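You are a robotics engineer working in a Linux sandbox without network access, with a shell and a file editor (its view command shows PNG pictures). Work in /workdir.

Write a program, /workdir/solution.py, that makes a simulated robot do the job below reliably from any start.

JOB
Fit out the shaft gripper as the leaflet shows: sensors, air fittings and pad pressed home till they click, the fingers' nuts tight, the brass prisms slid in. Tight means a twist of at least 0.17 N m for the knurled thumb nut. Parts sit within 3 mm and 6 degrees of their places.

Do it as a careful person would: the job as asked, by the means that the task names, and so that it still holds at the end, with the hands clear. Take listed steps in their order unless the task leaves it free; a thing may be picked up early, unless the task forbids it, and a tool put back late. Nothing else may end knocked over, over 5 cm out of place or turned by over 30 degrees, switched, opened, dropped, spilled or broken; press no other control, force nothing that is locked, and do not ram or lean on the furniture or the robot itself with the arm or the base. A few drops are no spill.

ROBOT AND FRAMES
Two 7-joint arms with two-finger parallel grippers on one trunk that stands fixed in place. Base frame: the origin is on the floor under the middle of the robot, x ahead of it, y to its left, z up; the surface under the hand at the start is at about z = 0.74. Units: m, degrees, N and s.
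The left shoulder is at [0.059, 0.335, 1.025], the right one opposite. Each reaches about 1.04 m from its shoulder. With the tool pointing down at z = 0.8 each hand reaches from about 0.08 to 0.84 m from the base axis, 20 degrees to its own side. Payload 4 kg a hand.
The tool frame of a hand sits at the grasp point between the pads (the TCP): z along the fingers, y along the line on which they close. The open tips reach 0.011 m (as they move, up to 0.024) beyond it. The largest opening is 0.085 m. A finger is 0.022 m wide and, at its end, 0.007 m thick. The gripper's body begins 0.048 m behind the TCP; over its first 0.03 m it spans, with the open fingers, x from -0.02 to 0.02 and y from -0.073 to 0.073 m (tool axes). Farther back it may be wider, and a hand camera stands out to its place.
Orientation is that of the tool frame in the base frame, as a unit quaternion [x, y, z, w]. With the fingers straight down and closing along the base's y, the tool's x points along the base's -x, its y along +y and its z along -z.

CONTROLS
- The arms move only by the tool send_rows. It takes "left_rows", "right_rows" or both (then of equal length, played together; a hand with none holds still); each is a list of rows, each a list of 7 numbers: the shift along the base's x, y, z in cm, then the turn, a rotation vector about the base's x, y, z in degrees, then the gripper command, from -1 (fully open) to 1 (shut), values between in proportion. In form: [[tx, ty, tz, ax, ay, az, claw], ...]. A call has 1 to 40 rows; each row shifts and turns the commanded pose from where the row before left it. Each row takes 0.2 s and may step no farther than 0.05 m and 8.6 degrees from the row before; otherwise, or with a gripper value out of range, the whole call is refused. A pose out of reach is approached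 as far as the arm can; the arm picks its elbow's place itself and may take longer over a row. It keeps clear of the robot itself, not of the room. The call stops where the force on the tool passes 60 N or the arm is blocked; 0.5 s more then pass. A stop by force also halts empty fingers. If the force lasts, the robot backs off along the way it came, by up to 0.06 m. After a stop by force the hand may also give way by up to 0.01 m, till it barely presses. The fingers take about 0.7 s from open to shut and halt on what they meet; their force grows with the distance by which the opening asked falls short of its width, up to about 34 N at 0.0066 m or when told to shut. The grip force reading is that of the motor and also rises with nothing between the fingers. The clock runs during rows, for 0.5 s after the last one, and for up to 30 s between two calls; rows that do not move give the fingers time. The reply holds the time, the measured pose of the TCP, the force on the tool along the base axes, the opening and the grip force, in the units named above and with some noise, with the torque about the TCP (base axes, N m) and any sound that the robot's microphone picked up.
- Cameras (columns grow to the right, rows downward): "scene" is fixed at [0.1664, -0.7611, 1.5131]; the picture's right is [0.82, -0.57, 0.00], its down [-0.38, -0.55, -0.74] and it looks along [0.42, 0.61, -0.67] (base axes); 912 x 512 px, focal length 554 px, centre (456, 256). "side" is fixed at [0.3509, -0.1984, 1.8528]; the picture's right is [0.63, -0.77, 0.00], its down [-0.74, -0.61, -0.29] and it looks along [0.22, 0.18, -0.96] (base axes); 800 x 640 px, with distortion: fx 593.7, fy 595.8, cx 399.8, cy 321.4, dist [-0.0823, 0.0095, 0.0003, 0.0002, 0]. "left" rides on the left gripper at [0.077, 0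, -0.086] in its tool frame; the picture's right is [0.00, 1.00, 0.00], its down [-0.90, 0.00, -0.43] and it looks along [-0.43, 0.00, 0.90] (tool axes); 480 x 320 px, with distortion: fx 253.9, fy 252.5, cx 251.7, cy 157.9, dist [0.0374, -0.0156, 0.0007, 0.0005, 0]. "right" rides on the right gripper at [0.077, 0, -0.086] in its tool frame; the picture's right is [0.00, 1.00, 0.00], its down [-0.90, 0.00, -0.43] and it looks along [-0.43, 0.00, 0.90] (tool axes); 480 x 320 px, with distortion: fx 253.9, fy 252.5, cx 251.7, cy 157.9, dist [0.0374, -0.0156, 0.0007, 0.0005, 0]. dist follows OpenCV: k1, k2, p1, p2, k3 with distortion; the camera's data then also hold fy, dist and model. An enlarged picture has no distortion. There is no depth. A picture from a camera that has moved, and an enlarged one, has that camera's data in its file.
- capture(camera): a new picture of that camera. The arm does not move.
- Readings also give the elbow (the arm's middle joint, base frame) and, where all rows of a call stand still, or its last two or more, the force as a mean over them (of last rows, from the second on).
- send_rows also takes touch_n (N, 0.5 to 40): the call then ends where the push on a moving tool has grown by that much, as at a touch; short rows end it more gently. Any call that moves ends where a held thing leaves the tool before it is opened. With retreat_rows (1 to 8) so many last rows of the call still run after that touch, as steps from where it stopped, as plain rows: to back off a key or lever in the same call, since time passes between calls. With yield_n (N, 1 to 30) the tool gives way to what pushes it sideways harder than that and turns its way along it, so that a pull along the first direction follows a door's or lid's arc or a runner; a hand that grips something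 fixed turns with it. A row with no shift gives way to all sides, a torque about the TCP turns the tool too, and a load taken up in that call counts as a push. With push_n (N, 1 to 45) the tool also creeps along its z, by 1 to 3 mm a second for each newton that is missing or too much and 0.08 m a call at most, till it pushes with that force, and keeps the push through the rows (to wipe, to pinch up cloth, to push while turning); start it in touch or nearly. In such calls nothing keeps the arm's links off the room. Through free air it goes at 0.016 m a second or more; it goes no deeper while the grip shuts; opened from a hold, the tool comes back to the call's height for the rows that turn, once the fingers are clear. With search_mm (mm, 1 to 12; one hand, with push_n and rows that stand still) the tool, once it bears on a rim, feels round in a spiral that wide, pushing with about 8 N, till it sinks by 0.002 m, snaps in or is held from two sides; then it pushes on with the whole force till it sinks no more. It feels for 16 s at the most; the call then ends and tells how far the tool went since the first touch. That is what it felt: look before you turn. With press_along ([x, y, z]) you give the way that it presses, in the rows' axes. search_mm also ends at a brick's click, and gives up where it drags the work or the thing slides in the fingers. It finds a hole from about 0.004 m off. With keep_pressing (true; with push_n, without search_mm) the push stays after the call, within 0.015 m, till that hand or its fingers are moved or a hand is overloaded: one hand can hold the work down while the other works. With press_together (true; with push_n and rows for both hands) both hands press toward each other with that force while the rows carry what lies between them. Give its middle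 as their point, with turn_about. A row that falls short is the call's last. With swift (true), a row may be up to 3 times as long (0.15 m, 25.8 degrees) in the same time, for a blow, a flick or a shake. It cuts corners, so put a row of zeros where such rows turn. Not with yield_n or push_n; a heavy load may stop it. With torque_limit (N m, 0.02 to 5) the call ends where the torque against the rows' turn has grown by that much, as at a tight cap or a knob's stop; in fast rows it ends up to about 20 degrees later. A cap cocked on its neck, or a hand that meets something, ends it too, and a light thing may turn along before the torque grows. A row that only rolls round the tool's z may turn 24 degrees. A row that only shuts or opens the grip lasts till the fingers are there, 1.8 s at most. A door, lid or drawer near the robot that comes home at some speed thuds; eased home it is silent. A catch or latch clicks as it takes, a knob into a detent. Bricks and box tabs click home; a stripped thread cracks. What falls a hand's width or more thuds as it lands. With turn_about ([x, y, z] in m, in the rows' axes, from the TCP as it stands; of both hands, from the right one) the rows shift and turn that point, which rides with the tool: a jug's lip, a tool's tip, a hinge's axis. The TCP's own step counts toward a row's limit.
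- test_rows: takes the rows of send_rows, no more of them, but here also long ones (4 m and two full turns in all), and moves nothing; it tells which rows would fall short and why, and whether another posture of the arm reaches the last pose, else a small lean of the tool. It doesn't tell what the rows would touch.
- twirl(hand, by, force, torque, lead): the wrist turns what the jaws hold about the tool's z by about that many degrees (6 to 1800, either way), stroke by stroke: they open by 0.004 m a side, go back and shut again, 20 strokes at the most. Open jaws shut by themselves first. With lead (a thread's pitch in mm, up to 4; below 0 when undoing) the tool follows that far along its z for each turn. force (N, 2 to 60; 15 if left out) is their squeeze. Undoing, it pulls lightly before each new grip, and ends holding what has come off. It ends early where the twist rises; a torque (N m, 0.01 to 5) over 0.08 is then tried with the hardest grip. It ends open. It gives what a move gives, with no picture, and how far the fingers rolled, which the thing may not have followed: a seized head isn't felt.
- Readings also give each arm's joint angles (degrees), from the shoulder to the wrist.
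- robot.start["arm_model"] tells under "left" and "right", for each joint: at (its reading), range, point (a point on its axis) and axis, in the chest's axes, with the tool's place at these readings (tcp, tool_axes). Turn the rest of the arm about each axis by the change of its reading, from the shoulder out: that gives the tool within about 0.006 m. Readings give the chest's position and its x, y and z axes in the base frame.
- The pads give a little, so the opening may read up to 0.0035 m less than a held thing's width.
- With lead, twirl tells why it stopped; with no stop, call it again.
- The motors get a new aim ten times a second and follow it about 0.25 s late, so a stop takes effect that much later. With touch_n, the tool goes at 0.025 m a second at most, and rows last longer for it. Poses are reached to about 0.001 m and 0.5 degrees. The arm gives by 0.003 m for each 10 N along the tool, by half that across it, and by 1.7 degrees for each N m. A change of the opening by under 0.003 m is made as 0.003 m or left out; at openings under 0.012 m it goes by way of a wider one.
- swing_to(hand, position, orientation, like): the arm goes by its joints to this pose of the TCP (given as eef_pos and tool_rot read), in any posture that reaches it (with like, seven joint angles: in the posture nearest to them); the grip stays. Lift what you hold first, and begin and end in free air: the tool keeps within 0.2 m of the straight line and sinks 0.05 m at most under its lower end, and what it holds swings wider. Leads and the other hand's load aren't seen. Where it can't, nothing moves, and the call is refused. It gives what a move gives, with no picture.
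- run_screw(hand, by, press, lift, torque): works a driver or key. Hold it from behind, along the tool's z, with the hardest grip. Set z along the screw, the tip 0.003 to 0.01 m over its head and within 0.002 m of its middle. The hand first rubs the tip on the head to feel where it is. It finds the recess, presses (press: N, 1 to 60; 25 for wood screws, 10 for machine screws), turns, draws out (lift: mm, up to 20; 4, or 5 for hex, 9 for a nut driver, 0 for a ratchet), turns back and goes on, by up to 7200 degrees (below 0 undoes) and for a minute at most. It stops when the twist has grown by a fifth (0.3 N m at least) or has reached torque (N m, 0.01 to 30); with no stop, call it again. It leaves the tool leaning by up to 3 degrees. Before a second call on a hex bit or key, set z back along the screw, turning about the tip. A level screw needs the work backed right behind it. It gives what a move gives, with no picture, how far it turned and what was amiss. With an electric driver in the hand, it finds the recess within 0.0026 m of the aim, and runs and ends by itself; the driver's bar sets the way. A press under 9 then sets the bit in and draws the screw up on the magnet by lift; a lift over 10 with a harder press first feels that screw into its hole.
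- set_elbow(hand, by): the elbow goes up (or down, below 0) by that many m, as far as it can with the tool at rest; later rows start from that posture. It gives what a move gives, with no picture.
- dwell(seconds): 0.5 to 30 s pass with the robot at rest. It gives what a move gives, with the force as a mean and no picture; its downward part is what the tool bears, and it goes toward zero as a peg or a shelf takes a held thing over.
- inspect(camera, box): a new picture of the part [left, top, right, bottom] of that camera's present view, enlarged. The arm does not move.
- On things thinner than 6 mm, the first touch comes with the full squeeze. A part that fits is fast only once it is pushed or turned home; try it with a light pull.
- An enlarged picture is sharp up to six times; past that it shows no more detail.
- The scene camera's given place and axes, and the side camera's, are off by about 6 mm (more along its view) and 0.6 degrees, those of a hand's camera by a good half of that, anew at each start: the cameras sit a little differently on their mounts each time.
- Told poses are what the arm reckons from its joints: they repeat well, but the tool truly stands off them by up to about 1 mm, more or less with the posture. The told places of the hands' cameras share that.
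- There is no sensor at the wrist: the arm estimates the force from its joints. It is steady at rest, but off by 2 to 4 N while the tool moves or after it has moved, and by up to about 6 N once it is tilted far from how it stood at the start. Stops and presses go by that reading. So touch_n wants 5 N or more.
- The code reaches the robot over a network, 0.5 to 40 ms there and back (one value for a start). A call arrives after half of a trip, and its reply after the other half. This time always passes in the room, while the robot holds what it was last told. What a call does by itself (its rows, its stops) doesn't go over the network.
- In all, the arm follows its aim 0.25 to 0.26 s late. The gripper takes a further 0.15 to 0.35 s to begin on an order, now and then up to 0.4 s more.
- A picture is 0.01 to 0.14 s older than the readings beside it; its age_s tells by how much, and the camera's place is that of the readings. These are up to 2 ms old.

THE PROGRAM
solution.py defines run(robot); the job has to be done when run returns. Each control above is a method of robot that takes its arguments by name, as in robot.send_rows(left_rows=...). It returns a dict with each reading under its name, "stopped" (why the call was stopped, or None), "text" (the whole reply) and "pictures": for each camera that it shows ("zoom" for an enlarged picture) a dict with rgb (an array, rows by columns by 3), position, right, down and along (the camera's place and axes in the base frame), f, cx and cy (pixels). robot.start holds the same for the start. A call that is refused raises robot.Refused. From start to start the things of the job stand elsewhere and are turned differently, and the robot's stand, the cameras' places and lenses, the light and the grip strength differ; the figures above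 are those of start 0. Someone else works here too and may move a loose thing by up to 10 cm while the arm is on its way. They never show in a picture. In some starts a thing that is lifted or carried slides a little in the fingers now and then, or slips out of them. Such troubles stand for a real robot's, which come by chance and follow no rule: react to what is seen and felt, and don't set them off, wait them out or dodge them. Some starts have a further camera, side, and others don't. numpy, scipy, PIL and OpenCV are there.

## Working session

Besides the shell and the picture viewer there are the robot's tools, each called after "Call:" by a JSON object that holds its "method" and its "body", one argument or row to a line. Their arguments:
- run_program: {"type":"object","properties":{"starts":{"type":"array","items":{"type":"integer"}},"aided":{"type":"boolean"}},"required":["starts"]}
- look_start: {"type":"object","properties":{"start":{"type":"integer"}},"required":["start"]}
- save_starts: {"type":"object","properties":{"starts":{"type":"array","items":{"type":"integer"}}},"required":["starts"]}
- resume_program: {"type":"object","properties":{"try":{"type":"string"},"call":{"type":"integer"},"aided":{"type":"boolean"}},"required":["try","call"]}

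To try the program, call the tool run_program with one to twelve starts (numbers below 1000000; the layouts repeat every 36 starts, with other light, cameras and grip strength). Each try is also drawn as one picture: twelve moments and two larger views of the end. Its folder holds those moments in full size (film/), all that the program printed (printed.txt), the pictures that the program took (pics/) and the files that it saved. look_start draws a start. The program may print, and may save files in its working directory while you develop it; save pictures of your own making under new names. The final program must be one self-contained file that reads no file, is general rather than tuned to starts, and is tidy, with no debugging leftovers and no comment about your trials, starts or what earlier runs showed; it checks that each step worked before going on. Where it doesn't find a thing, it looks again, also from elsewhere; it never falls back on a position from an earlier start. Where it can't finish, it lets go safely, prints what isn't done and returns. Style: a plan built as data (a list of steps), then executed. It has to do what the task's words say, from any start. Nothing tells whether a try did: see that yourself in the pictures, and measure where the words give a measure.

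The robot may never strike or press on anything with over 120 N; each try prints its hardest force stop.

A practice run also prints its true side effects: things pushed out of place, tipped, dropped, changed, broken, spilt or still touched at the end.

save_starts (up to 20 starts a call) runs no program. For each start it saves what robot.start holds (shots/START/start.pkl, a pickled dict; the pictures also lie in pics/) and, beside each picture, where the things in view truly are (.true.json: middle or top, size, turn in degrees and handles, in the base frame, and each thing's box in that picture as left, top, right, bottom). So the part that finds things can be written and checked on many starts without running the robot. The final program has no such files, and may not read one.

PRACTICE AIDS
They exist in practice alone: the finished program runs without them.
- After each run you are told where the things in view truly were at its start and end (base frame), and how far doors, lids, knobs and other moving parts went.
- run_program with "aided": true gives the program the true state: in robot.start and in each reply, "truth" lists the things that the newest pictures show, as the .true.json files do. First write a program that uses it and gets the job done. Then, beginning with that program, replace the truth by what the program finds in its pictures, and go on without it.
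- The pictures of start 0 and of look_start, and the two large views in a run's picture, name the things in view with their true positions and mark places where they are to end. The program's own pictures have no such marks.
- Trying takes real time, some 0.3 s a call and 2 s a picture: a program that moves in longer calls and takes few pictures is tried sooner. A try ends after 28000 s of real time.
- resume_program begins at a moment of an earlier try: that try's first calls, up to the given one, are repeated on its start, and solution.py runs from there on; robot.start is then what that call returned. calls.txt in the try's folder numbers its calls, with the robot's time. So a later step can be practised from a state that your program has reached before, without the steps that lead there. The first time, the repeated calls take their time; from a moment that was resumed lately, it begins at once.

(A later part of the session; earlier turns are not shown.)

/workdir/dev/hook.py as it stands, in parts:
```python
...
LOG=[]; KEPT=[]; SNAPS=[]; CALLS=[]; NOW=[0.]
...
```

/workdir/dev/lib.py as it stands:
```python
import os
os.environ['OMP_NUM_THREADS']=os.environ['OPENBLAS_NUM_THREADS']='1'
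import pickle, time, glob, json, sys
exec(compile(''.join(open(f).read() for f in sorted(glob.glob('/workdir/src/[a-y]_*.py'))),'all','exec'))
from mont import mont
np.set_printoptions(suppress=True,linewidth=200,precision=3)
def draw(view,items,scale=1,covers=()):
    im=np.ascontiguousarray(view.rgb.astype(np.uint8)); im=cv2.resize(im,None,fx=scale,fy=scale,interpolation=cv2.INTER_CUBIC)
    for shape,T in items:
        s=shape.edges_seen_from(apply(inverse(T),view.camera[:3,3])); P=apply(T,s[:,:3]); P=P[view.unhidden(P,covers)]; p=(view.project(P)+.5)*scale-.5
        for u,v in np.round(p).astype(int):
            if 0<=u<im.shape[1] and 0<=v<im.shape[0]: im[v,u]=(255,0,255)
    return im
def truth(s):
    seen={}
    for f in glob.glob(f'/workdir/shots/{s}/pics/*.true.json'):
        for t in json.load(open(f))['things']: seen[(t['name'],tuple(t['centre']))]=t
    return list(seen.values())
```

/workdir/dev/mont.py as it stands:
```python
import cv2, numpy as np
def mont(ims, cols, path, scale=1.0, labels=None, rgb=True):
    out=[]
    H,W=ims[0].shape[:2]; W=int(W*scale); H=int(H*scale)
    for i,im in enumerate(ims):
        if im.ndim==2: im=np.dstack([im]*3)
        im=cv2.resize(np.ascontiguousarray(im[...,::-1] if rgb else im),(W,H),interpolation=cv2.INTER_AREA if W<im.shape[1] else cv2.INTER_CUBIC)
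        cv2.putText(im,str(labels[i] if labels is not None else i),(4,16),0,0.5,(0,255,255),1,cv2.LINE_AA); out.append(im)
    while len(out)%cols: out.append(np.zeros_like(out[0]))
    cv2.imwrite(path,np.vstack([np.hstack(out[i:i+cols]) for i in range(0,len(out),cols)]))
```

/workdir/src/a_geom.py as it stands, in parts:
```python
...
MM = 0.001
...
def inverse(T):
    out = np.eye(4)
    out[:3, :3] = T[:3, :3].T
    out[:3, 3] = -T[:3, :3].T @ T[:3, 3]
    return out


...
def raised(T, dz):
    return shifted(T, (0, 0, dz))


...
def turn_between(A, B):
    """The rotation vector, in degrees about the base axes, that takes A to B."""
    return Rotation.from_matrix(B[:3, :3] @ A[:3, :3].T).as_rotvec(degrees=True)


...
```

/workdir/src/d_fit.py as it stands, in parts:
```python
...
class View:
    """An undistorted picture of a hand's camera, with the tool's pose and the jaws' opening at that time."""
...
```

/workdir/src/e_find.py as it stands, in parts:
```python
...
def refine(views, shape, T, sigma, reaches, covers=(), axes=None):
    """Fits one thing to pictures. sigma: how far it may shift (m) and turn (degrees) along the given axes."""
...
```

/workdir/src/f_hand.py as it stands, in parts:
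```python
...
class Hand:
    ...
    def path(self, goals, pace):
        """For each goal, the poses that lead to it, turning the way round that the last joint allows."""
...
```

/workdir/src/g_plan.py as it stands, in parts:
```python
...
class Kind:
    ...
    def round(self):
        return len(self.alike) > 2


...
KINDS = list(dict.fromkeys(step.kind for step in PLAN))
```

View /workdir/v/a.png

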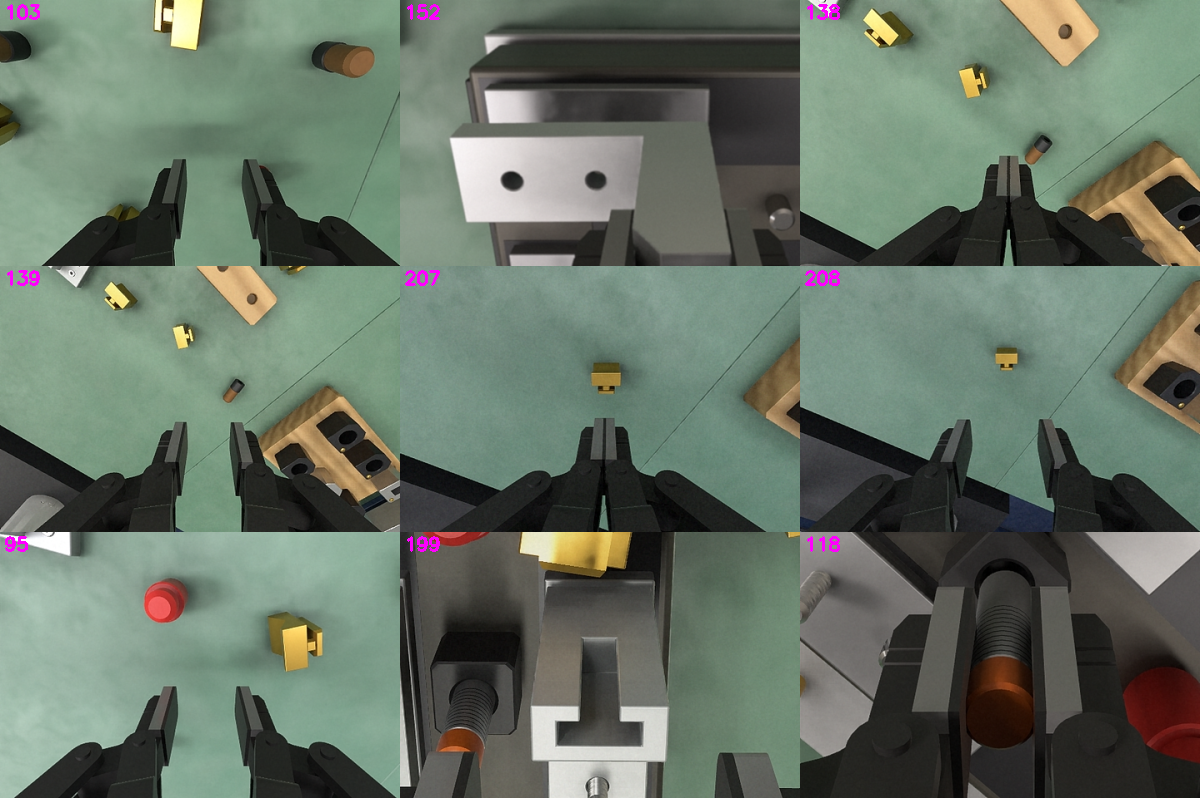

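```bash
cd /workdir/dev; cat >> lib.py <<'E'
def note(*a): print(*a)
def keep(*a): pass
def delta(A,B): 
    D=inverse(A)@B; return np.round(np.r_[D[:3,3]*1000,Rotation.from_matrix(D[:3,:3]).as_rotvec(degrees=True)],1)+0
def wdelta(A,B): return np.round(np.r_[(B[:3,3]-A[:3,3])*1000,turn_between(A,B)],1)+0
KN={k.name:k for k in KINDS}
class Run:
    def __init__(s,r):
        s.d=glob.glob(f'/workdir/runs/{r}')[0]; s.LOG,_,s.SNAPS,s.KEPT,s.CALLS=pickle.load(open(s.d+'/log.pkl','rb'))
        s.fs=sorted(glob.glob(s.d+'/pics/*_zoom.png'),key=lambda f:int(os.path.basename(f).split('_')[0]))
    def view(s,n):
        h,p,tool,op,cam=s.LOG[n]; return View(dict(p,rgb=cv2.imread(s.fs[n])[...,::-1].copy()),tool,cam,op)
E
cat > t_held.py <<'E'
from lib import *
from collections import defaultdict
res=defaultdict(list); ims=[]
for r in (2,5,9,12):
    R=Run(f'013_start{r}')
    for i,(_,n,k,T) in enumerate(R.KEPT):
        v=R.view(n); sh=KN[k].shape; P=v.tool@T
        sc=[refine([v],sh,raised(P,-d*MM),(.0003,.0002,.001,.1,.1,.1),(.8,.5,.4),(),v.tool) for d in range(0,13,2)]
        s=np.array([f.score for f in sc]); res[k].append(s[0]-s[2:].max())
        if s[1:].max()>s[0]+.03: print(r,n,k,s.round(2),wdelta(P,sc[s.argmax()].pose))
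        if k in('sensor','thumb nut') and i%3==2 and r in(5,9): ims.append(draw(v,[(sh,P)],1))
for k in res: print(k,np.percentile(res[k],[0,5,50]).round(2))
mont(ims[:6],3,'../v/a.png',.9)
E
rm ../v/a.png; python t_held.py
```

```text
2 193 prism [0.71 0.74 0.31 0.22 0.17 0.08 0.03] [ 0.4  0.5  0.4 -0.3  0.3  0. ]
9 163 finger [0.26 0.27 0.82 0.83 0.82 0.4  0.23] [-0.1  0.3 -6.5  0.2  0.1 -0.1]
9 165 finger [0.26 0.32 0.77 0.85 0.85 0.29 0.28] [ 0.1  0.1 -6.3  0.1  0.3  0. ]
12 193 prism [0.48 0.43 0.55 0.71 0.31 0.33 0.25] [ 0.  -0.5 -3.9  0.2 -0.1  0. ]
12 195 prism [0.43 0.48 0.61 0.64 0.34 0.3  0.21] [ 0.  -0.4 -4.2  0.2  0.   0.1]
pad [0.48 0.49 0.54]
sensor [0.03 0.04 0.07]
throttle valve [0.18 0.18 0.5 ]
silencer [0.46 0.49 0.59]
finger [-0.59  0.01  0.49]
thumb nut [0.35 0.37 0.45]
prism [-0.23  0.36  0.49]
```

```bash
cd /workdir && ls . src dev runs && wc -l src/*.py dev/*.py && cat src/a_geom.py src/b_shape.py src/c_kit.py
```

```text
.:
dev
pics
runs
shots
solution.py
src
start0
v

dev:
ba0.py
base0.py
blk.py
bodies.pkl
body3.txt
body_fit.pkl
brief.py
calls.py
hook.py
lib.py
meas.py
meas_body.py
meas_body2.py
meas_body3.py
meas_parts.py
mont.py
o1.txt
sh.py
t1.py
t2.py
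t3.py
t4.py
t5.py
t_elb.py
t_find.py
t_held.py
t_lay.py
t_map.py
t_plan.py
tri.py

runs:
003_start0
004_start0
005_start0
006_start0
007_start0
008_start1
008_start11
008_start2
008_start3
008_start6
008_start9
009_start1
009_start10
009_start3
009_start5
010_start1
011_start1
012_start1
013_start1
013_start10
013_start12
013_start2
013_start4
013_start5
013_start8
013_start9

src:
a_geom.py
b_shape.py
c_kit.py
d_fit.py
e_find.py
f_hand.py
g_plan.py
h_bench.py
i_look.py
j_job.py
   78 src/a_geom.py
  150 src/b_shape.py
   96 src/c_kit.py
  130 src/d_fit.py
  172 src/e_find.py
  182 src/f_hand.py
   68 src/g_plan.py
  148 src/h_bench.py
  144 src/i_look.py
  134 src/j_job.py
   31 dev/ba0.py
   42 dev/base0.py
    9 dev/blk.py
    9 dev/brief.py
   10 dev/calls.py
   37 dev/hook.py
   30 dev/lib.py
   45 dev/meas.py
   36 dev/meas_body.py
   41 dev/meas_body2.py
   13 dev/meas_body3.py
   49 dev/meas_parts.py
   10 dev/mont.py
   12 dev/sh.py
   16 dev/t1.py
    7 dev/t2.py
   63 dev/t3.py
   17 dev/t4.py
   13 dev/t5.py
   11 dev/t_elb.py
   24 dev/t_find.py
   13 dev/t_held.py
   13 dev/t_lay.py
   18 dev/t_map.py
   29 dev/t_plan.py
   19 dev/tri.py
 1919 total
import itertools
from dataclasses import dataclass
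from functools import cache, cached_property

import cv2
import numpy as np
from scipy.spatial import ConvexHull
from scipy.spatial.transform import Rotation

MM = 0.001
TABLE_Z = 0.74


# ---------------------------------------------------------------- poses (4 x 4 matrices)

def pose(xyz=(0, 0, 0), rotvec=(0, 0, 0)):
    """A pose from a position in m and a rotation vector in degrees."""
    T = np.eye(4)
    T[:3, :3] = cv2.Rodrigues(np.radians(np.asarray(rotvec, float)))[0]
    T[:3, 3] = xyz
    return T


def flat(x, y, z, yaw=0.0):
    return pose((x, y, z), (0, 0, yaw))


def inverse(T):
    out = np.eye(4)
    out[:3, :3] = T[:3, :3].T
    out[:3, 3] = -T[:3, :3].T @ T[:3, 3]
    return out


def apply(T, points):
    return np.asarray(points, float) @ T[:3, :3].T + T[:3, 3]


def shifted(T, by):
    out = T.copy()
    out[:3, 3] += by
    return out


def raised(T, dz):
    return shifted(T, (0, 0, dz))


def turned(T, rotvec, about=None):
    """T turned about axes of the base frame that run through a point (its own origin by default)."""
    about = T[:3, 3] if about is None else np.asarray(about)
    return pose(about, rotvec) @ shifted(T, -about)


def turn_between(A, B):
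    """The rotation vector, in degrees about the base axes, that takes A to B."""
    return Rotation.from_matrix(B[:3, :3] @ A[:3, :3].T).as_rotvec(degrees=True)


def yaw_of(T):
    return np.degrees(np.arctan2(T[1, 0], T[0, 0]))


def tilt_of(T):
    return np.degrees(np.arccos(np.clip(T[2, 2], -1, 1)))


def wrap(angle):
    return (angle + 180.0) % 360.0 - 180.0


def norm(v):
    return float(np.linalg.norm(v))


def unit(v):
    v = np.asarray(v, float)
    return v / np.maximum(np.linalg.norm(v, axis=-1, keepdims=True), 1e-12)


# ---------------------------------------------------------------- shapes made of convex solids

class Solid:
    """A convex solid: its corners, its face planes and its sharp edges."""

    def __init__(self, corners_mm, colour, edges=True):
        self.corners = np.asarray(corners_mm, float) * MM
        self.colour = colour
        hull = ConvexHull(self.corners)
        self.planes = np.unique(np.round(hull.equations, 7), axis=0)
        self.triangles, self.facing = self.corners[hull.simplices], hull.equations[:, :3]
        self.edges = []
        if edges:
            on = np.abs(self.corners @ self.planes[:, :3].T + self.planes[:, 3]) < 1e-6
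            for i, j in itertools.combinations(hull.vertices, 2):
                normals = self.planes[on[i] & on[j], :3]
                if len(normals) > 1 and (normals @ normals.T).min() < 0.97:
                    self.edges.append((self.corners[i], self.corners[j]))

    def skin(self, spacing):
        """Points spread over the surface with their normals, as rows of six numbers."""
        a, b, c = self.triangles.transpose(1, 0, 2)
        area = np.cumsum(np.linalg.norm(np.cross(b - a, c - a), axis=1)) / 2
        which = np.searchsorted(area, np.arange(spacing ** 2 / 2, area[-1], spacing ** 2))
        uv = np.outer(np.arange(1, len(which) + 1), (0.7549, 0.5698)) % 1
        uv = np.where(uv.sum(1, keepdims=True) > 1, 1 - uv, uv)
        return np.c_[a[which] + uv[:, :1] * (b - a)[which] + uv[:, 1:] * (c - a)[which], self.facing[which]]

    def distance(self, points):
        """Below 0 inside; outside, a lower bound of the distance."""
        return (points @ self.planes[:, :3].T + self.planes[:, 3]).max(-1)

    def hides(self, eye, points, grow):
        """Which of the points lie behind the solid, seen from the eye."""
        at_eye = self.planes[:, :3] @ eye + self.planes[:, 3] - grow
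        rate = (points - eye) @ self.planes[:, :3].T
        rate[np.abs(rate) < 1e-12] = 1e-12
        cross = -at_eye / rate
        return np.where(rate < 0, cross, 0).max(1) < np.where(rate > 0, cross, 1).min(1)


def box(x0, x1, y0, y1, z0, z1, colour, edges=True):
    return Solid(list(itertools.product((x0, x1), (y0, y1), (z0, z1))), colour, edges)


def extrusion(profile_xz, y0, y1, colour):
    return Solid([(x, y, z) for x, z in profile_xz for y in (y0, y1)], colour)


def bevelled_post(x, y, half_x, half_y, bevel, z0, z1, colour):
    outline = [(sx * a, sy * b) for sx in (-1, 1) for sy in (-1, 1)
               for a, b in ((half_x, half_y - bevel), (half_x - bevel, half_y))]
    return Solid([(x + a, y + b, z) for a, b in outline for z in (z0, z1)], colour)


class Lathe(Solid):
    """A convex turned solid about a vertical axis, from its (radius, height) profile."""

    def __init__(self, profile_mm, colour, x=0.0, y=0.0, sides=20):
        angles = np.arange(sides) * 2 * np.pi / sides
        super().__init__([(x + r * np.cos(a), y + r * np.sin(a), z) for r, z in profile_mm for a in angles],
                         colour, edges=False)
        self.axis = np.array([x, y]) * MM
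        self.profile = np.asarray(profile_mm, float) * MM

    def outline(self, eye):
        """The straight parts of the silhouette, as pairs of end points."""
        to_eye = eye[:2] - self.axis
        for (r0, z0), (r1, z1) in zip(self.profile, self.profile[1:]):
            cosine = (r0 + (r1 - r0) * (eye[2] - z0) / (z1 - z0)) / max(norm(to_eye), 1e-9)
            if abs(cosine) < 0.98:
                for side in (-1, 1):
                    a = np.arctan2(to_eye[1], to_eye[0]) + side * np.arccos(cosine)
                    way = np.array([np.cos(a), np.sin(a)])
                    yield np.r_[self.axis + r0 * way, z0], np.r_[self.axis + r1 * way, z1]


def along_lines(lines, spacing):
    """Points on straight lines with their directions, as rows of six numbers."""
    rows = [np.zeros((0, 6))]
    for a, b in lines:
        n = max(1, int(round(norm(b - a) / spacing)))
        rows.append(np.c_[a + np.outer((np.arange(n) + 0.5) / n, b - a), np.tile(unit(b - a), (n, 1))])
    return np.vstack(rows)


def along_ring(x, y, z, radius, spacing):
    n = max(8, int(2 * np.pi * radius / spacing))
    a = (np.arange(n) + 0.5) * 2 * np.pi / n
    return np.c_[x + radius * np.cos(a), y + radius * np.sin(a), np.full(n, z), -np.sin(a), np.cos(a), np.zeros(n)]


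class Shape:
    """A rigid thing: convex solids, and holes' rims as (x, y, z, radius) in mm."""

    def __init__(self, solids, rims=(), spacing=0.8):
        self.solids = solids
        self.spacing = spacing * MM
        self.corners = np.vstack([s.corners for s in solids])
        self.corners = self.corners[ConvexHull(self.corners).vertices]
        self.middle = (self.corners.min(0) + self.corners.max(0)) / 2
        self.radius = np.linalg.norm(self.corners - self.middle, axis=1).max()
        rings = [(*s.axis, z, r) for s in solids if isinstance(s, Lathe) for r, z in s.profile]
        samples = np.vstack([along_lines([e for s in solids for e in s.edges], self.spacing)]
                            + [along_ring(*ring, self.spacing) for ring in rings])
        self.samples = np.vstack([samples[self._sharp(samples)]]
                                 + [along_ring(*(np.array(rim) * MM), self.spacing) for rim in rims])

    @cached_property
    def skin(self):
        """Points on the outer surface with their normals, and the colour at each."""
        patches = [s.skin(3 * self.spacing) for s in self.solids]
        rows = np.vstack(patches)
        colours = np.repeat([s.colour for s in self.solids], [len(p) for p in patches])
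        outer = self.distance(rows[:, :3] + 0.2 * MM * rows[:, 3:]) > 0
        return rows[outer], colours[outer]

    def skin_seen_from(self, eye):
        rows, colours = self.skin
        seen = (unit(eye - rows[:, :3]) * rows[:, 3:]).sum(1) > 0.2
        seen[seen] = ~self.hides(eye, rows[seen, :3], -0.06 * MM)
        return rows[seen], colours[seen]

    def _sharp(self, samples):
        """Drops the seams at which two solids join flush."""
        u = unit(np.cross(samples[:, 3:], (0.31, 0.57, 0.76)))
        v = np.cross(samples[:, 3:], u)
        a = np.arange(24) * np.pi / 12
        around = samples[:, None, :3] + 0.15 * MM * (u[:, None] * np.cos(a)[:, None] + v[:, None] * np.sin(a)[:, None])
        share = (self.distance(around) < 1e-7).mean(1)
        return (np.abs(share - 0.5) > 0.02) & (share < 0.95)

    def distance(self, points):
        return np.min([s.distance(points) for s in self.solids], axis=0)

    def hides(self, eye, points, grow):
        hidden = np.zeros(len(points), bool)
        rays = unit(points - eye)
        near = np.linalg.norm(np.cross(rays, self.middle - eye), axis=1) < self.radius + max(grow, 0) + MM
        for s in self.solids if near.any() else ():
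            test = np.flatnonzero(near & ~hidden)
            hidden[test] = s.hides(eye, points[test], grow)
        return hidden

    def edges_seen_from(self, eye, thin=1):
        lines = [line for s in self.solids if isinstance(s, Lathe) for line in s.outline(eye)]
        samples = np.vstack([self.samples, along_lines(lines, self.spacing)])[::thin]
        return samples[~self.hides(eye, samples[:, :3], -0.06 * MM)]


# ---------------------------------------------------------------- the kit and the robot's jaws (mm)

# The body's frame: origin on the bench under the middle pin, x away from the air nipples, y along the slides.
ROW, STUD, DOWEL, SOCKET, NIPPLE = 36.0, 93.0, 67.0, 62.0, -82.0
DECK_TOP, SLIDE_TOP, MANIFOLD_TOP = 51.0, 60.0, 30.0
CORNERS = [(1, 1), (1, -1), (-1, 1), (-1, -1)]


def make_body():
    solids = [box(-99.2, 61.8, -125.5, 125.5, 0, 11.7, "metal"),
              box(-95.4, -68.6, -99.4, 99.4, 11.7, MANIFOLD_TOP, "metal"),
              box(-57.7, 57.7, -118.5, 118.5, 11.7, DECK_TOP, "black"),
              Lathe([(4.8, DECK_TOP), (4.8, 64.8), (3.8, 65.9)], "metal", sides=12)]
    for side in (-1, 1):
        solids.append(bevelled_post(0, side * SOCKET, 11.6, 11.6, 1.2, DECK_TOP, 74.5, "black"))
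        solids += [Lathe([(3.9, MANIFOLD_TOP), (3.9, 41), (2.8, 42.1)], "brass", NIPPLE, side * y, 12)
                   for y in (25, 75)]
    for sx, sy in CORNERS:
        solids += [box(sx * 20.4, sx * 51.55, sy * 30.35, sy * 111.6, DECK_TOP, SLIDE_TOP, "metal"),
                   Lathe([(3, SLIDE_TOP), (3, 81), (1.8, 82)], "metal", sx * ROW, sy * STUD, 12),
                   Lathe([(2.95, SLIDE_TOP), (2.95, 68.3), (1.9, 69.4)], "metal", sx * ROW, sy * DOWEL, 12)]
    return Shape(solids, [(0, side * SOCKET, 74.5, 7.05) for side in (-1, 1)], spacing=2.0)


def make_finger():
    solids = [box(-38.75, 38.75, -14.8, 14.8, 0, 12.1, "metal"),
              box(18.8, 38.75, -14.8, 14.8, 12.1, 36.2, "metal"),
              extrusion([(18.8, 36.2), (28.8, 36.2), (28.8, 72), (25.1, 72), (18.8, 62.2)], -14.8, 14.8, "metal")]
    for side in (-1, 1):
        solids += [box(28.8, 38.75, side * 9.4, side * 14.8, 36.2, 72, "metal"),
                   box(35.05, 38.75, side * 4.4, side * 9.4, 36.2, 72, "metal")]
    return Shape(solids, [(-22, 0, 12.1, 3.35), (3.9, 0, 12.1, 3.35)], spacing=1.2)


def make_prism():
    def tapered(xs, half, xs_end):
        return Solid([(x, s * half, z) for x in xs for s in (-1, 1) for z in (2.5, 33.5)]
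                     + [(x, s * (half - 1.2), z) for x in xs_end for s in (-1, 1) for z in (0, 36)], "brass")

    return Shape([extrusion([(-2.1, 0), (12.3, 0), (12.3, 4.5), (4.35, 18), (-2.1, 18)], -14.8, 14.8, "brass"),
                  extrusion([(-2.1, 36), (12.3, 36), (12.3, 31.5), (4.35, 18), (-2.1, 18)], -14.8, 14.8, "brass"),
                  tapered((-12.2, -6.8), 9, (-11, -8)), tapered((-8, -2.1), 4, (-8, -2.1))])


def make_jaw():
    """One pad of the robot's gripper: origin at the tip of its face, y outward."""
    outline = ((11, -37.5), (11, -3.4), (10, -1), (7.6, 0))
    return Shape([Solid([(s * x, y, z) for s in (-1, 1) for y in (0, 6.6) for x, z in outline], "black")], spacing=1.5)


BODY = make_body()
FINGER = make_finger()
PRISM = make_prism()
PAD = Shape([Lathe([(12, 0), (12, 29)], "red"), Lathe([(9, 29), (9, 41), (6, 44)], "red")])
SENSOR = Shape([Lathe([(5.2, 0), (6, 0.8), (6, 44.8)], "steel"), Lathe([(6, 44.8), (6, 53.3), (5.3, 54)], "orange")],
               [(0, 0, 44.8, 6)])
VALVE = Shape([Lathe([(9.5, 0), (9.5, 25)], "blue"), Lathe([(5.7, 25), (5.7, 36)], "steel")])
SILENCER = Shape([Lathe([(9.5, 0), (9.5, 15.1)], "black"), Lathe([(8.5, 15.1), (8.5, 38), (6.5, 41)], "brown")])
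NUT = Shape([Lathe([(6.8, 0), (6.8, 13)], "black"), Lathe([(12.3, 13), (12.3, 24)], "black")], [(0, 0, 24, 4.05)])
HOLDER = Shape([bevelled_post(0, 0, 54, 24, 3.5, 0, 23.5, "wood")], [(s * 28, 0, 23.5, 7.5) for s in (-1, 1)], 1.5)
JAW = make_jaw()
JAW_WITH_LINKS = Shape(JAW.solids + [
    box(-7.5, 7.5, 6.6, 13.2, -40, -6, "black", False),
    Solid([(s * x, y, z) for s in (-1, 1)
           for x, y, z in ((13.5, 1, -38), (13.5, 14, -37), (13.5, 31, -46), (20, 1, -62), (20, 38, -62),
                           (20, -8, -100), (20, 50, -100))], "black", False)], spacing=5.0)
PALM = Shape([Solid([(a * x, b * y, z) for a, b in CORNERS for x, y, z in ((20, 22, -48), (30, 43, -80), (38, 43, -100))],
                    "black"),
              Lathe([(46, -260), (46, -130), (38, -100)], "black", sides=12),
              box(-56, -34, -18, 18, -121, -85, "black"), box(38, 99, -15, 15, -118, -82, "black"),
              box(38, 78, -46, 46, -170, -130, "black")], spacing=5.0)

CAMERA_MOUNT = pose((0.077, 0, -0.086), (0, -25.5, 0)) @ flat(0, 0, 0, 90)
WIDEST = 0.0853


def tip_depth(opening):
    """How far the jaws' tips reach beyond the TCP."""
    return np.sqrt(0.0575 ** 2 - (opening / 2 - 0.0057) ** 2) - 0.0327


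def jaw_poses(opening):
    return [flat(0, 0, 0, yaw) @ pose((0, opening / 2 + 0.1 * MM, tip_depth(opening))) for yaw in (0, 180)]


@cache
def hand_outline(opening):
    """Points on the whole hand, in the tool's frame."""
    def outside(shape):
        return np.vstack([shape.corners, shape.samples[:, :3], shape.skin[0][:, :3]])

    jaw = np.vstack([outside(JAW)[::2], outside(JAW_WITH_LINKS)] + [s.skin(0.005)[:, :3] for s in JAW_WITH_LINKS.solids])
    jaw = jaw[jaw[:, 2] > -0.08]
    return np.vstack([outside(PALM)] + [apply(T, jaw) for T in jaw_poses(opening)])
```

```bash
cd /workdir && cat src/d_fit.py src/e_find.py
```

```text
# ---------------------------------------------------------------- pictures, and shapes fitted to their edges

class View:
    """An undistorted picture of a hand's camera, with the tool's pose and the jaws' opening at that time."""

    def __init__(self, picture, tool, camera_in_tool, opening):
        self.rgb = np.asarray(picture["rgb"], np.float32)
        self.f = float(picture["f"])
        self.centre = np.array([picture["cx"], picture["cy"]]) - 0.5
        self.tool, self.opening = tool, opening
        self.camera = tool @ camera_in_tool
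        self.covers = [(JAW_WITH_LINKS, tool @ jaw) for jaw in jaw_poses(opening)]
        self.maps = None
        self._blurred = {}

    def pixels(self, in_camera):
        return self.f * in_camera[..., :2] / np.maximum(in_camera[..., 2:], 0.01) + self.centre

    def project(self, points):
        return self.pixels(apply(inverse(self.camera), points))

    def inside(self, pixels, border=2.0):
        return ((pixels > border) & (pixels < np.array(self.rgb.shape[1::-1]) - 1 - border)).all(-1)

    def on_level(self, pixels, z):
        rays = np.c_[(np.atleast_2d(pixels) - self.centre) / self.f, np.ones(len(np.atleast_2d(pixels)))]
        rays = rays @ self.camera[:3, :3].T
        return self.camera[:3, 3] + rays * ((z - self.camera[2, 3]) / np.minimum(rays[:, 2:], -0.05))

    def colours(self, pixels, blur=0.6):
        if blur not in self._blurred:
            self._blurred[blur] = cv2.GaussianBlur(self.rgb, (0, 0), blur)
        return lookup(self._blurred[blur], pixels)

    def covered(self, covers=()):
        """The pixels that the jaws and the given things take up."""
        mask = np.zeros(self.rgb.shape[:2], np.uint8)
        for shape, T in self.covers + list(covers):
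            for solid in shape.solids:
                outline = cv2.convexHull(np.round(self.project(apply(T, solid.corners))).astype(np.int32))
                cv2.fillConvexPoly(mask, outline, 1)
        return cv2.dilate(mask, np.ones((5, 5))) > 0

    def unhidden(self, points, covers=()):
        """Which points of the base frame are in the picture and not behind the jaws or the given things."""
        free = self.inside(self.project(points))
        for shape, T in list(self.covers) + list(covers):
            to_shape = inverse(T)
            test = np.flatnonzero(free)
            free[test] = ~shape.hides(apply(to_shape, self.camera[:3, 3]), apply(to_shape, points[test]), 0.7 * MM)
        return free


def lookup(image, pixels):
    """The picture's values at fractional pixels, an array of any shape with 2 as its last size."""
    flat_pixels = pixels.reshape(-1, 2).astype(np.float32)
    count = len(flat_pixels)
    grid = np.zeros(((count // 1024 + 1) * 1024, 2), np.float32)
    grid[:count] = flat_pixels
    values = cv2.remap(image, grid.reshape(-1, 1024, 2), None, cv2.INTER_LINEAR, borderMode=cv2.BORDER_REPLICATE)
    return values.reshape(-1, *image.shape[2:])[:count].reshape(pixels.shape[:-1] + image.shape[2:])


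class Matches:
    """For the visible edges of a shape, the nearest clear edges of a picture."""

    def __init__(self, view, shape, in_camera, reach, covers=()):
        samples = shape.edges_seen_from(inverse(in_camera)[:3, 3])
        samples = samples[view.unhidden(apply(view.camera @ in_camera, samples[:, :3]), covers)]
        self.view, self.points = view, samples[:, :3]
        self.scale = view.f * MM / max(apply(in_camera, shape.middle)[2], 0.05)
        at = view.pixels(apply(in_camera, self.points))
        run = view.pixels(apply(in_camera, self.points + 0.1 * MM * samples[:, 3:])) - at
        self.length = np.linalg.norm(run, axis=1) * shape.spacing / (0.1 * MM)
        tangent = unit(run)
        self.normal = tangent[:, ::-1] * (1, -1)
        self.reach = float(np.clip(reach * self.scale, 2.0, 60.0))
        steps = np.arange(-int(self.reach) - 2, int(self.reach) + 3)
        line = at[:, None] + steps[:, None] * self.normal[:, None]
        colour = sum(view.colours(line + s * tangent[:, None]) for s in (-1.5, 0, 1.5)) / 3
        slope = np.linalg.norm(colour[:, 2:] - colour[:, :-2], axis=-1)
        contrast = slope / (colour[:, 1:-1].mean(-1) + 60)
        peak = (slope[:, 1:-1] >= slope[:, :-2]) & (slope[:, 1:-1] > slope[:, 2:])
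        clear = np.clip((contrast[:, 1:-1] - 0.04) / 0.16, 0, 1) * peak
        merit = (clear + 0.3 * contrast[:, 1:-1] * peak) * np.exp(-(steps[2:-2] / self.reach) ** 2)
        k, rows = merit.argmax(1), np.arange(len(at))
        before, top, after = slope[rows, k], slope[rows, k + 1], slope[rows, k + 2]
        fraction = np.clip(0.5 * (after - before) / np.maximum(2 * top - before - after, 1e-6), -0.5, 0.5)
        self.offset = steps[2:-2][k] + fraction
        self.target = at + self.offset[:, None] * self.normal
        self.clear = clear[rows, k]

    def residuals(self, in_camera):
        return ((self.view.pixels(apply(in_camera, self.points)) - self.target) * self.normal).sum(1)

    def weights(self, residuals, tight):
        spread = max(0.6, self.reach * tight)
        return self.clear * np.minimum(self.length / 8, 1) / (spread ** 2 + residuals ** 2)

    def support(self):
        """The share of the visible edges, by length, that the picture bears out."""
        near = np.exp(-(self.offset / max(1.2, 0.3 * self.scale)) ** 2)
        return float((np.minimum(3 * self.clear, 1) * near) @ self.length / max(self.length.sum(), 1.0))


def fit_edges(sightings, poses_of, sigma, reaches, start=None):
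    """Finds the numbers x that lay shapes on the pictures' edges.

    sightings lists (view, shape, things that may hide it); poses_of(x) gives each shape's pose in its camera;
    sigma is how far each number may stray from 0; reaches (mm) is how far each round looks for an edge.
    """
    sigma = np.asarray(sigma, float)
    x = np.zeros(len(sigma)) if start is None else np.array(start, float)
    for reach in reaches:
        matches = [Matches(view, shape, T, reach, covers) for (view, shape, covers), T in zip(sightings, poses_of(x))]

        def residuals(at):
            return np.concatenate([m.residuals(T) for m, T in zip(matches, poses_of(at))])

        r = residuals(x)
        J = np.stack([(residuals(x + d) - r) / 1e-3 for d in np.diag(sigma * 1e-3)], axis=1)
        cuts = np.cumsum([len(m.points) for m in matches])[:-1]
        step = np.zeros(len(x))
        for tight in (1.0, 0.5, 0.25, 0.15, 0.15):
            w = np.concatenate([m.weights(e, tight) for m, e in zip(matches, np.split(r + J @ step, cuts))])
            step = -np.linalg.solve(J.T @ (J * w[:, None]) + np.eye(len(x)), J.T @ (w * r) + x / sigma)
        x = x + step * sigma
    return x, [Matches(view, shape, T, reaches[-1], covers) for (view, shape, covers), T in zip(sightings, poses_of(x))]


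# ---------------------------------------------------------------- finding things in a picture

def ramp(value, zero, one):
    return np.clip((value - zero) / (one - zero), 0, 1)


def colour_maps(view):
    """For each colour of the kit, how well each pixel has it (0 to 1)."""
    if view.maps is None:
        rgb = cv2.GaussianBlur(view.rgb, (0, 0), 0.7)
        hue, sat, value = cv2.split(cv2.cvtColor(rgb / 255, cv2.COLOR_RGB2HSV))
        greenness = (rgb[..., 1] - rgb[..., 0]) / (rgb[..., 1] + 10)

        def tint(low, high, saturation):
            off = np.abs(wrap(hue - (low + high) / 2)) - (high - low) / 2
            return ramp(off, 5, 0) * ramp(sat, saturation - 0.1, saturation) * ramp(value, 0.08, 0.14)

        green = tint(85, 190, 0.12) * ramp(greenness, 0.04, 0.1)
        light = value / (np.median(value[green > 0.5]) if (green > 0.5).mean() > 0.1 else 0.55)
        plain = ramp(sat * value, 0.2, 0.12)
        view.maps = {
            "green": green,
            "red": tint(-22, 9, 0.42),
            "orange": tint(12, 32, 0.45) * ramp(light, 0.5, 0.7),
            "brown": tint(10, 40, 0.3) * ramp(light, 1.6, 1.3),
            "wood": tint(20, 45, 0.25),
            "brass": np.maximum(tint(37, 75, 0.32), ramp(value, 0.88, 0.96)),
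            "blue": tint(200, 245, 0.4),
            "black": plain * np.maximum(ramp(light, 0.42, 0.3), ramp(light, 0.85, 0.7) * ramp(greenness, 0.12, 0.06)),
            "metal": plain * ramp(light, 0.6, 0.8) * ramp(greenness, 0.11, 0.06)}
    return view.maps


def coloured_spots(view, shape, T, covers=()):
    """Pixels at which a shape should show a telling colour, and those colours. Upright metal mirrors the bench."""
    rows, colours = shape.skin_seen_from(apply(inverse(T), view.camera[:3, 3]))
    points = apply(T, rows[:, :3])
    telling = (colours != "steel") & ((colours != "metal") | (rows[:, 3:] @ T[2, :3] > 0.8))
    telling &= view.unhidden(points, covers)
    return view.project(points[telling]), colours[telling]


def colour_agreement(view, shape, T, covers=()):
    pixels, colours = coloured_spots(view, shape, T, covers)
    maps = colour_maps(view)
    return (sum(lookup(maps[c], pixels[colours == c]).sum() for c in set(colours)) + 1) / (len(colours) + 2)


def blobs(view, colour, z, smallest, largest, covers=()):
    """Where patches of a colour are, taken at height z; sizes are areas in m^2."""
    mask = (colour_maps(view)[colour] > 0.5) & ~view.covered(covers)
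    count, _, stats, middles = cv2.connectedComponentsWithStats(mask.astype(np.uint8))
    places = view.on_level(middles[1:], z) if count > 1 else np.zeros((0, 3))
    areas = stats[1:, cv2.CC_STAT_AREA] * (apply(inverse(view.camera), places)[:, 2] / view.f) ** 2
    order = np.argsort(-areas)
    return places[order][(areas[order] > smallest) & (areas[order] < largest)]


class Matcher:
    """Slides a shape's outline and colours over a picture, shrunk to about a pixel a millimetre at one place."""

    def __init__(self, view, place, radius, pixel=MM):
        self.view = view
        per_metre = view.f / max(apply(inverse(view.camera), place)[2], 0.05)
        self.shrink = min(1.0, 1 / (per_metre * pixel))
        self.span = max(1, int(radius * per_metre * self.shrink))
        rgb = cv2.GaussianBlur(self._small(view.rgb), (0, 0), 0.6)
        gy, gx = np.gradient(rgb, axis=(0, 1)) / (rgb.mean(2, keepdims=True) + 60)
        xx, xy, yy = (gx * gx).sum(2), (gx * gy).sum(2), (gy * gy).sum(2)
        strength, angle = ramp(np.sqrt(xx + yy), 0.02, 0.09), 0.5 * np.arctan2(2 * xy, xx - yy)
        self.maps = {c: self._small(m) for c, m in colour_maps(view).items()}
        for k in range(12):
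            response = (strength * np.cos(angle - k * np.pi / 12) ** 8).astype(np.float32)
            self.maps[k] = cv2.GaussianBlur(cv2.dilate(response, np.ones((3, 3))), (0, 0), 1.0)
        self.maps = {k: np.pad(m, self.span + 1) for k, m in self.maps.items()}

    def _small(self, image):
        return cv2.resize(np.float32(image), None, fx=self.shrink, fy=self.shrink, interpolation=cv2.INTER_AREA)

    def _slide(self, pixels, keys, count):
        total = np.zeros((2 * self.span + 1,) * 2, np.float32)
        chosen = np.unique(np.linspace(0, len(keys) - 1, count).astype(int)) if len(keys) else []
        for i in chosen:
            u, v = ((pixels[i] + 0.5) * self.shrink).astype(int) + 1
            total += self.maps[keys[i]][v:v + len(total), u:u + len(total)]
        return total / max(len(chosen), count / 4)

    def best_shift(self, shape, T, covers=()):
        """How well the shape in this pose matches at best, and the pixel where its middle then is."""
        view = self.view
        samples = shape.edges_seen_from(apply(inverse(T), view.camera[:3, 3]), thin=3)
        samples = samples[view.unhidden(apply(T, samples[:, :3]), covers)]
        at = view.project(apply(T, samples[:, :3]))
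        run = view.project(apply(T, samples[:, :3] + MM * samples[:, 3:])) - at
        directions = np.round(np.arctan2(run[:, 0], -run[:, 1]) * 12 / np.pi).astype(int) % 12
        score = self._slide(at, directions, 120) + 0.6 * self._slide(*coloured_spots(view, shape, T, covers), 60)
        v, u = np.unravel_index(score.argmax(), score.shape)
        return score[v, u] / 1.6, view.project(apply(T, shape.middle)) + (np.array([u, v]) - self.span) / self.shrink


@dataclass
class Found:
    pose: np.ndarray
    support: float
    colour: float

    @property
    def score(self):
        return self.support * min(1.0, 0.3 + self.colour)


ON_BENCH = (0.01, 0.01, 0.0004, 0.01, 0.01, 8)
FREE = (0.005, 0.005, 0.005, 5, 5, 5)


def refine(views, shape, T, sigma, reaches, covers=(), axes=None):
    """Fits one thing to pictures. sigma: how far it may shift (m) and turn (degrees) along the given axes."""
    frame = pose(apply(T, shape.middle))
    if axes is not None:
        frame[:3, :3] = axes[:3, :3]
    in_frame = inverse(frame) @ T

    def moved(x):
        return frame @ pose(x[:3], x[3:]) @ in_frame

    x, matches = fit_edges([(v, shape, covers) for v in views],
                           lambda x: [inverse(v.camera) @ moved(x) for v in views], sigma, reaches)
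    return Found(moved(x), float(np.mean([m.support() for m in matches])),
                 float(np.mean([colour_agreement(v, shape, moved(x), covers) for v in views])))


def recognise(view, shape, attitudes, place, radius, covers=(), sigma=ON_BENCH, keep=3, pixel=MM):
    """The best match of a shape near a place. attitudes are the poses it may have, apart from x and y."""
    sight = view.project(place)
    if not view.inside(sight):
        return Found(np.eye(4), 0.0, 0.0)

    def put(T, pixel_of_middle):
        middle = apply(T, shape.middle)
        return shifted(T, view.on_level(pixel_of_middle, middle[2])[0] - middle)

    matcher = Matcher(view, place, radius, pixel)
    ranked = sorted(((*matcher.best_shift(shape, put(T, sight), covers), T) for T in attitudes), key=lambda r: -r[0])
    reaches = np.array([3, 2, 1.2, 0.8, 0.6]) * pixel / MM
    return max((refine([view], shape, put(T, at), sigma, reaches, covers) for _, at, T in ranked[:keep]),
               key=lambda found: found.score)


def all_round(T, step):
    return [flat(0, 0, 0, yaw) @ T for yaw in np.arange(0, 360, step)]


def spot_body(view):
    """Where the body's four bright slides on their dark deck show best: (how well, pose up to a half turn)."""
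    cell, z = 0.004, TABLE_Z + SLIDE_TOP * MM
    xs, ys = np.arange(0.2, 1.1, cell), np.arange(-0.7, 0.7, cell)
    grid = np.stack([*np.meshgrid(xs, ys, indexing="ij"), np.full((len(xs), len(ys)), z)], axis=-1)
    maps, pixels = colour_maps(view), view.project(grid)
    contrast = (maps["metal"] - maps["black"]) * ~view.covered()
    plan_view = np.float32(lookup(np.float32(contrast), pixels) * view.inside(pixels))
    local = np.stack(np.meshgrid(*[np.arange(-34, 35) * cell] * 2, [0], indexing="ij"), axis=-1)[:, :, 0]
    best = (-1.0, None)
    for yaw in range(-90, 90, 3):
        x, y = np.abs(apply(flat(0, 0, 0, -yaw), local) / MM).transpose(2, 0, 1)[:2]
        pattern = np.float32(2.0 * ((x > 20) & (x < 52) & (y > 30) & (y < 112)) - ((x < 58) & (y < 118)))
        _, score, _, (j, i) = cv2.minMaxLoc(cv2.matchTemplate(plan_view, pattern, cv2.TM_CCORR))
        score /= np.abs(pattern).sum()
        if score > best[0]:
            best = (score, flat(xs[i + 34], ys[j + 34], TABLE_Z, yaw))
    return best
```

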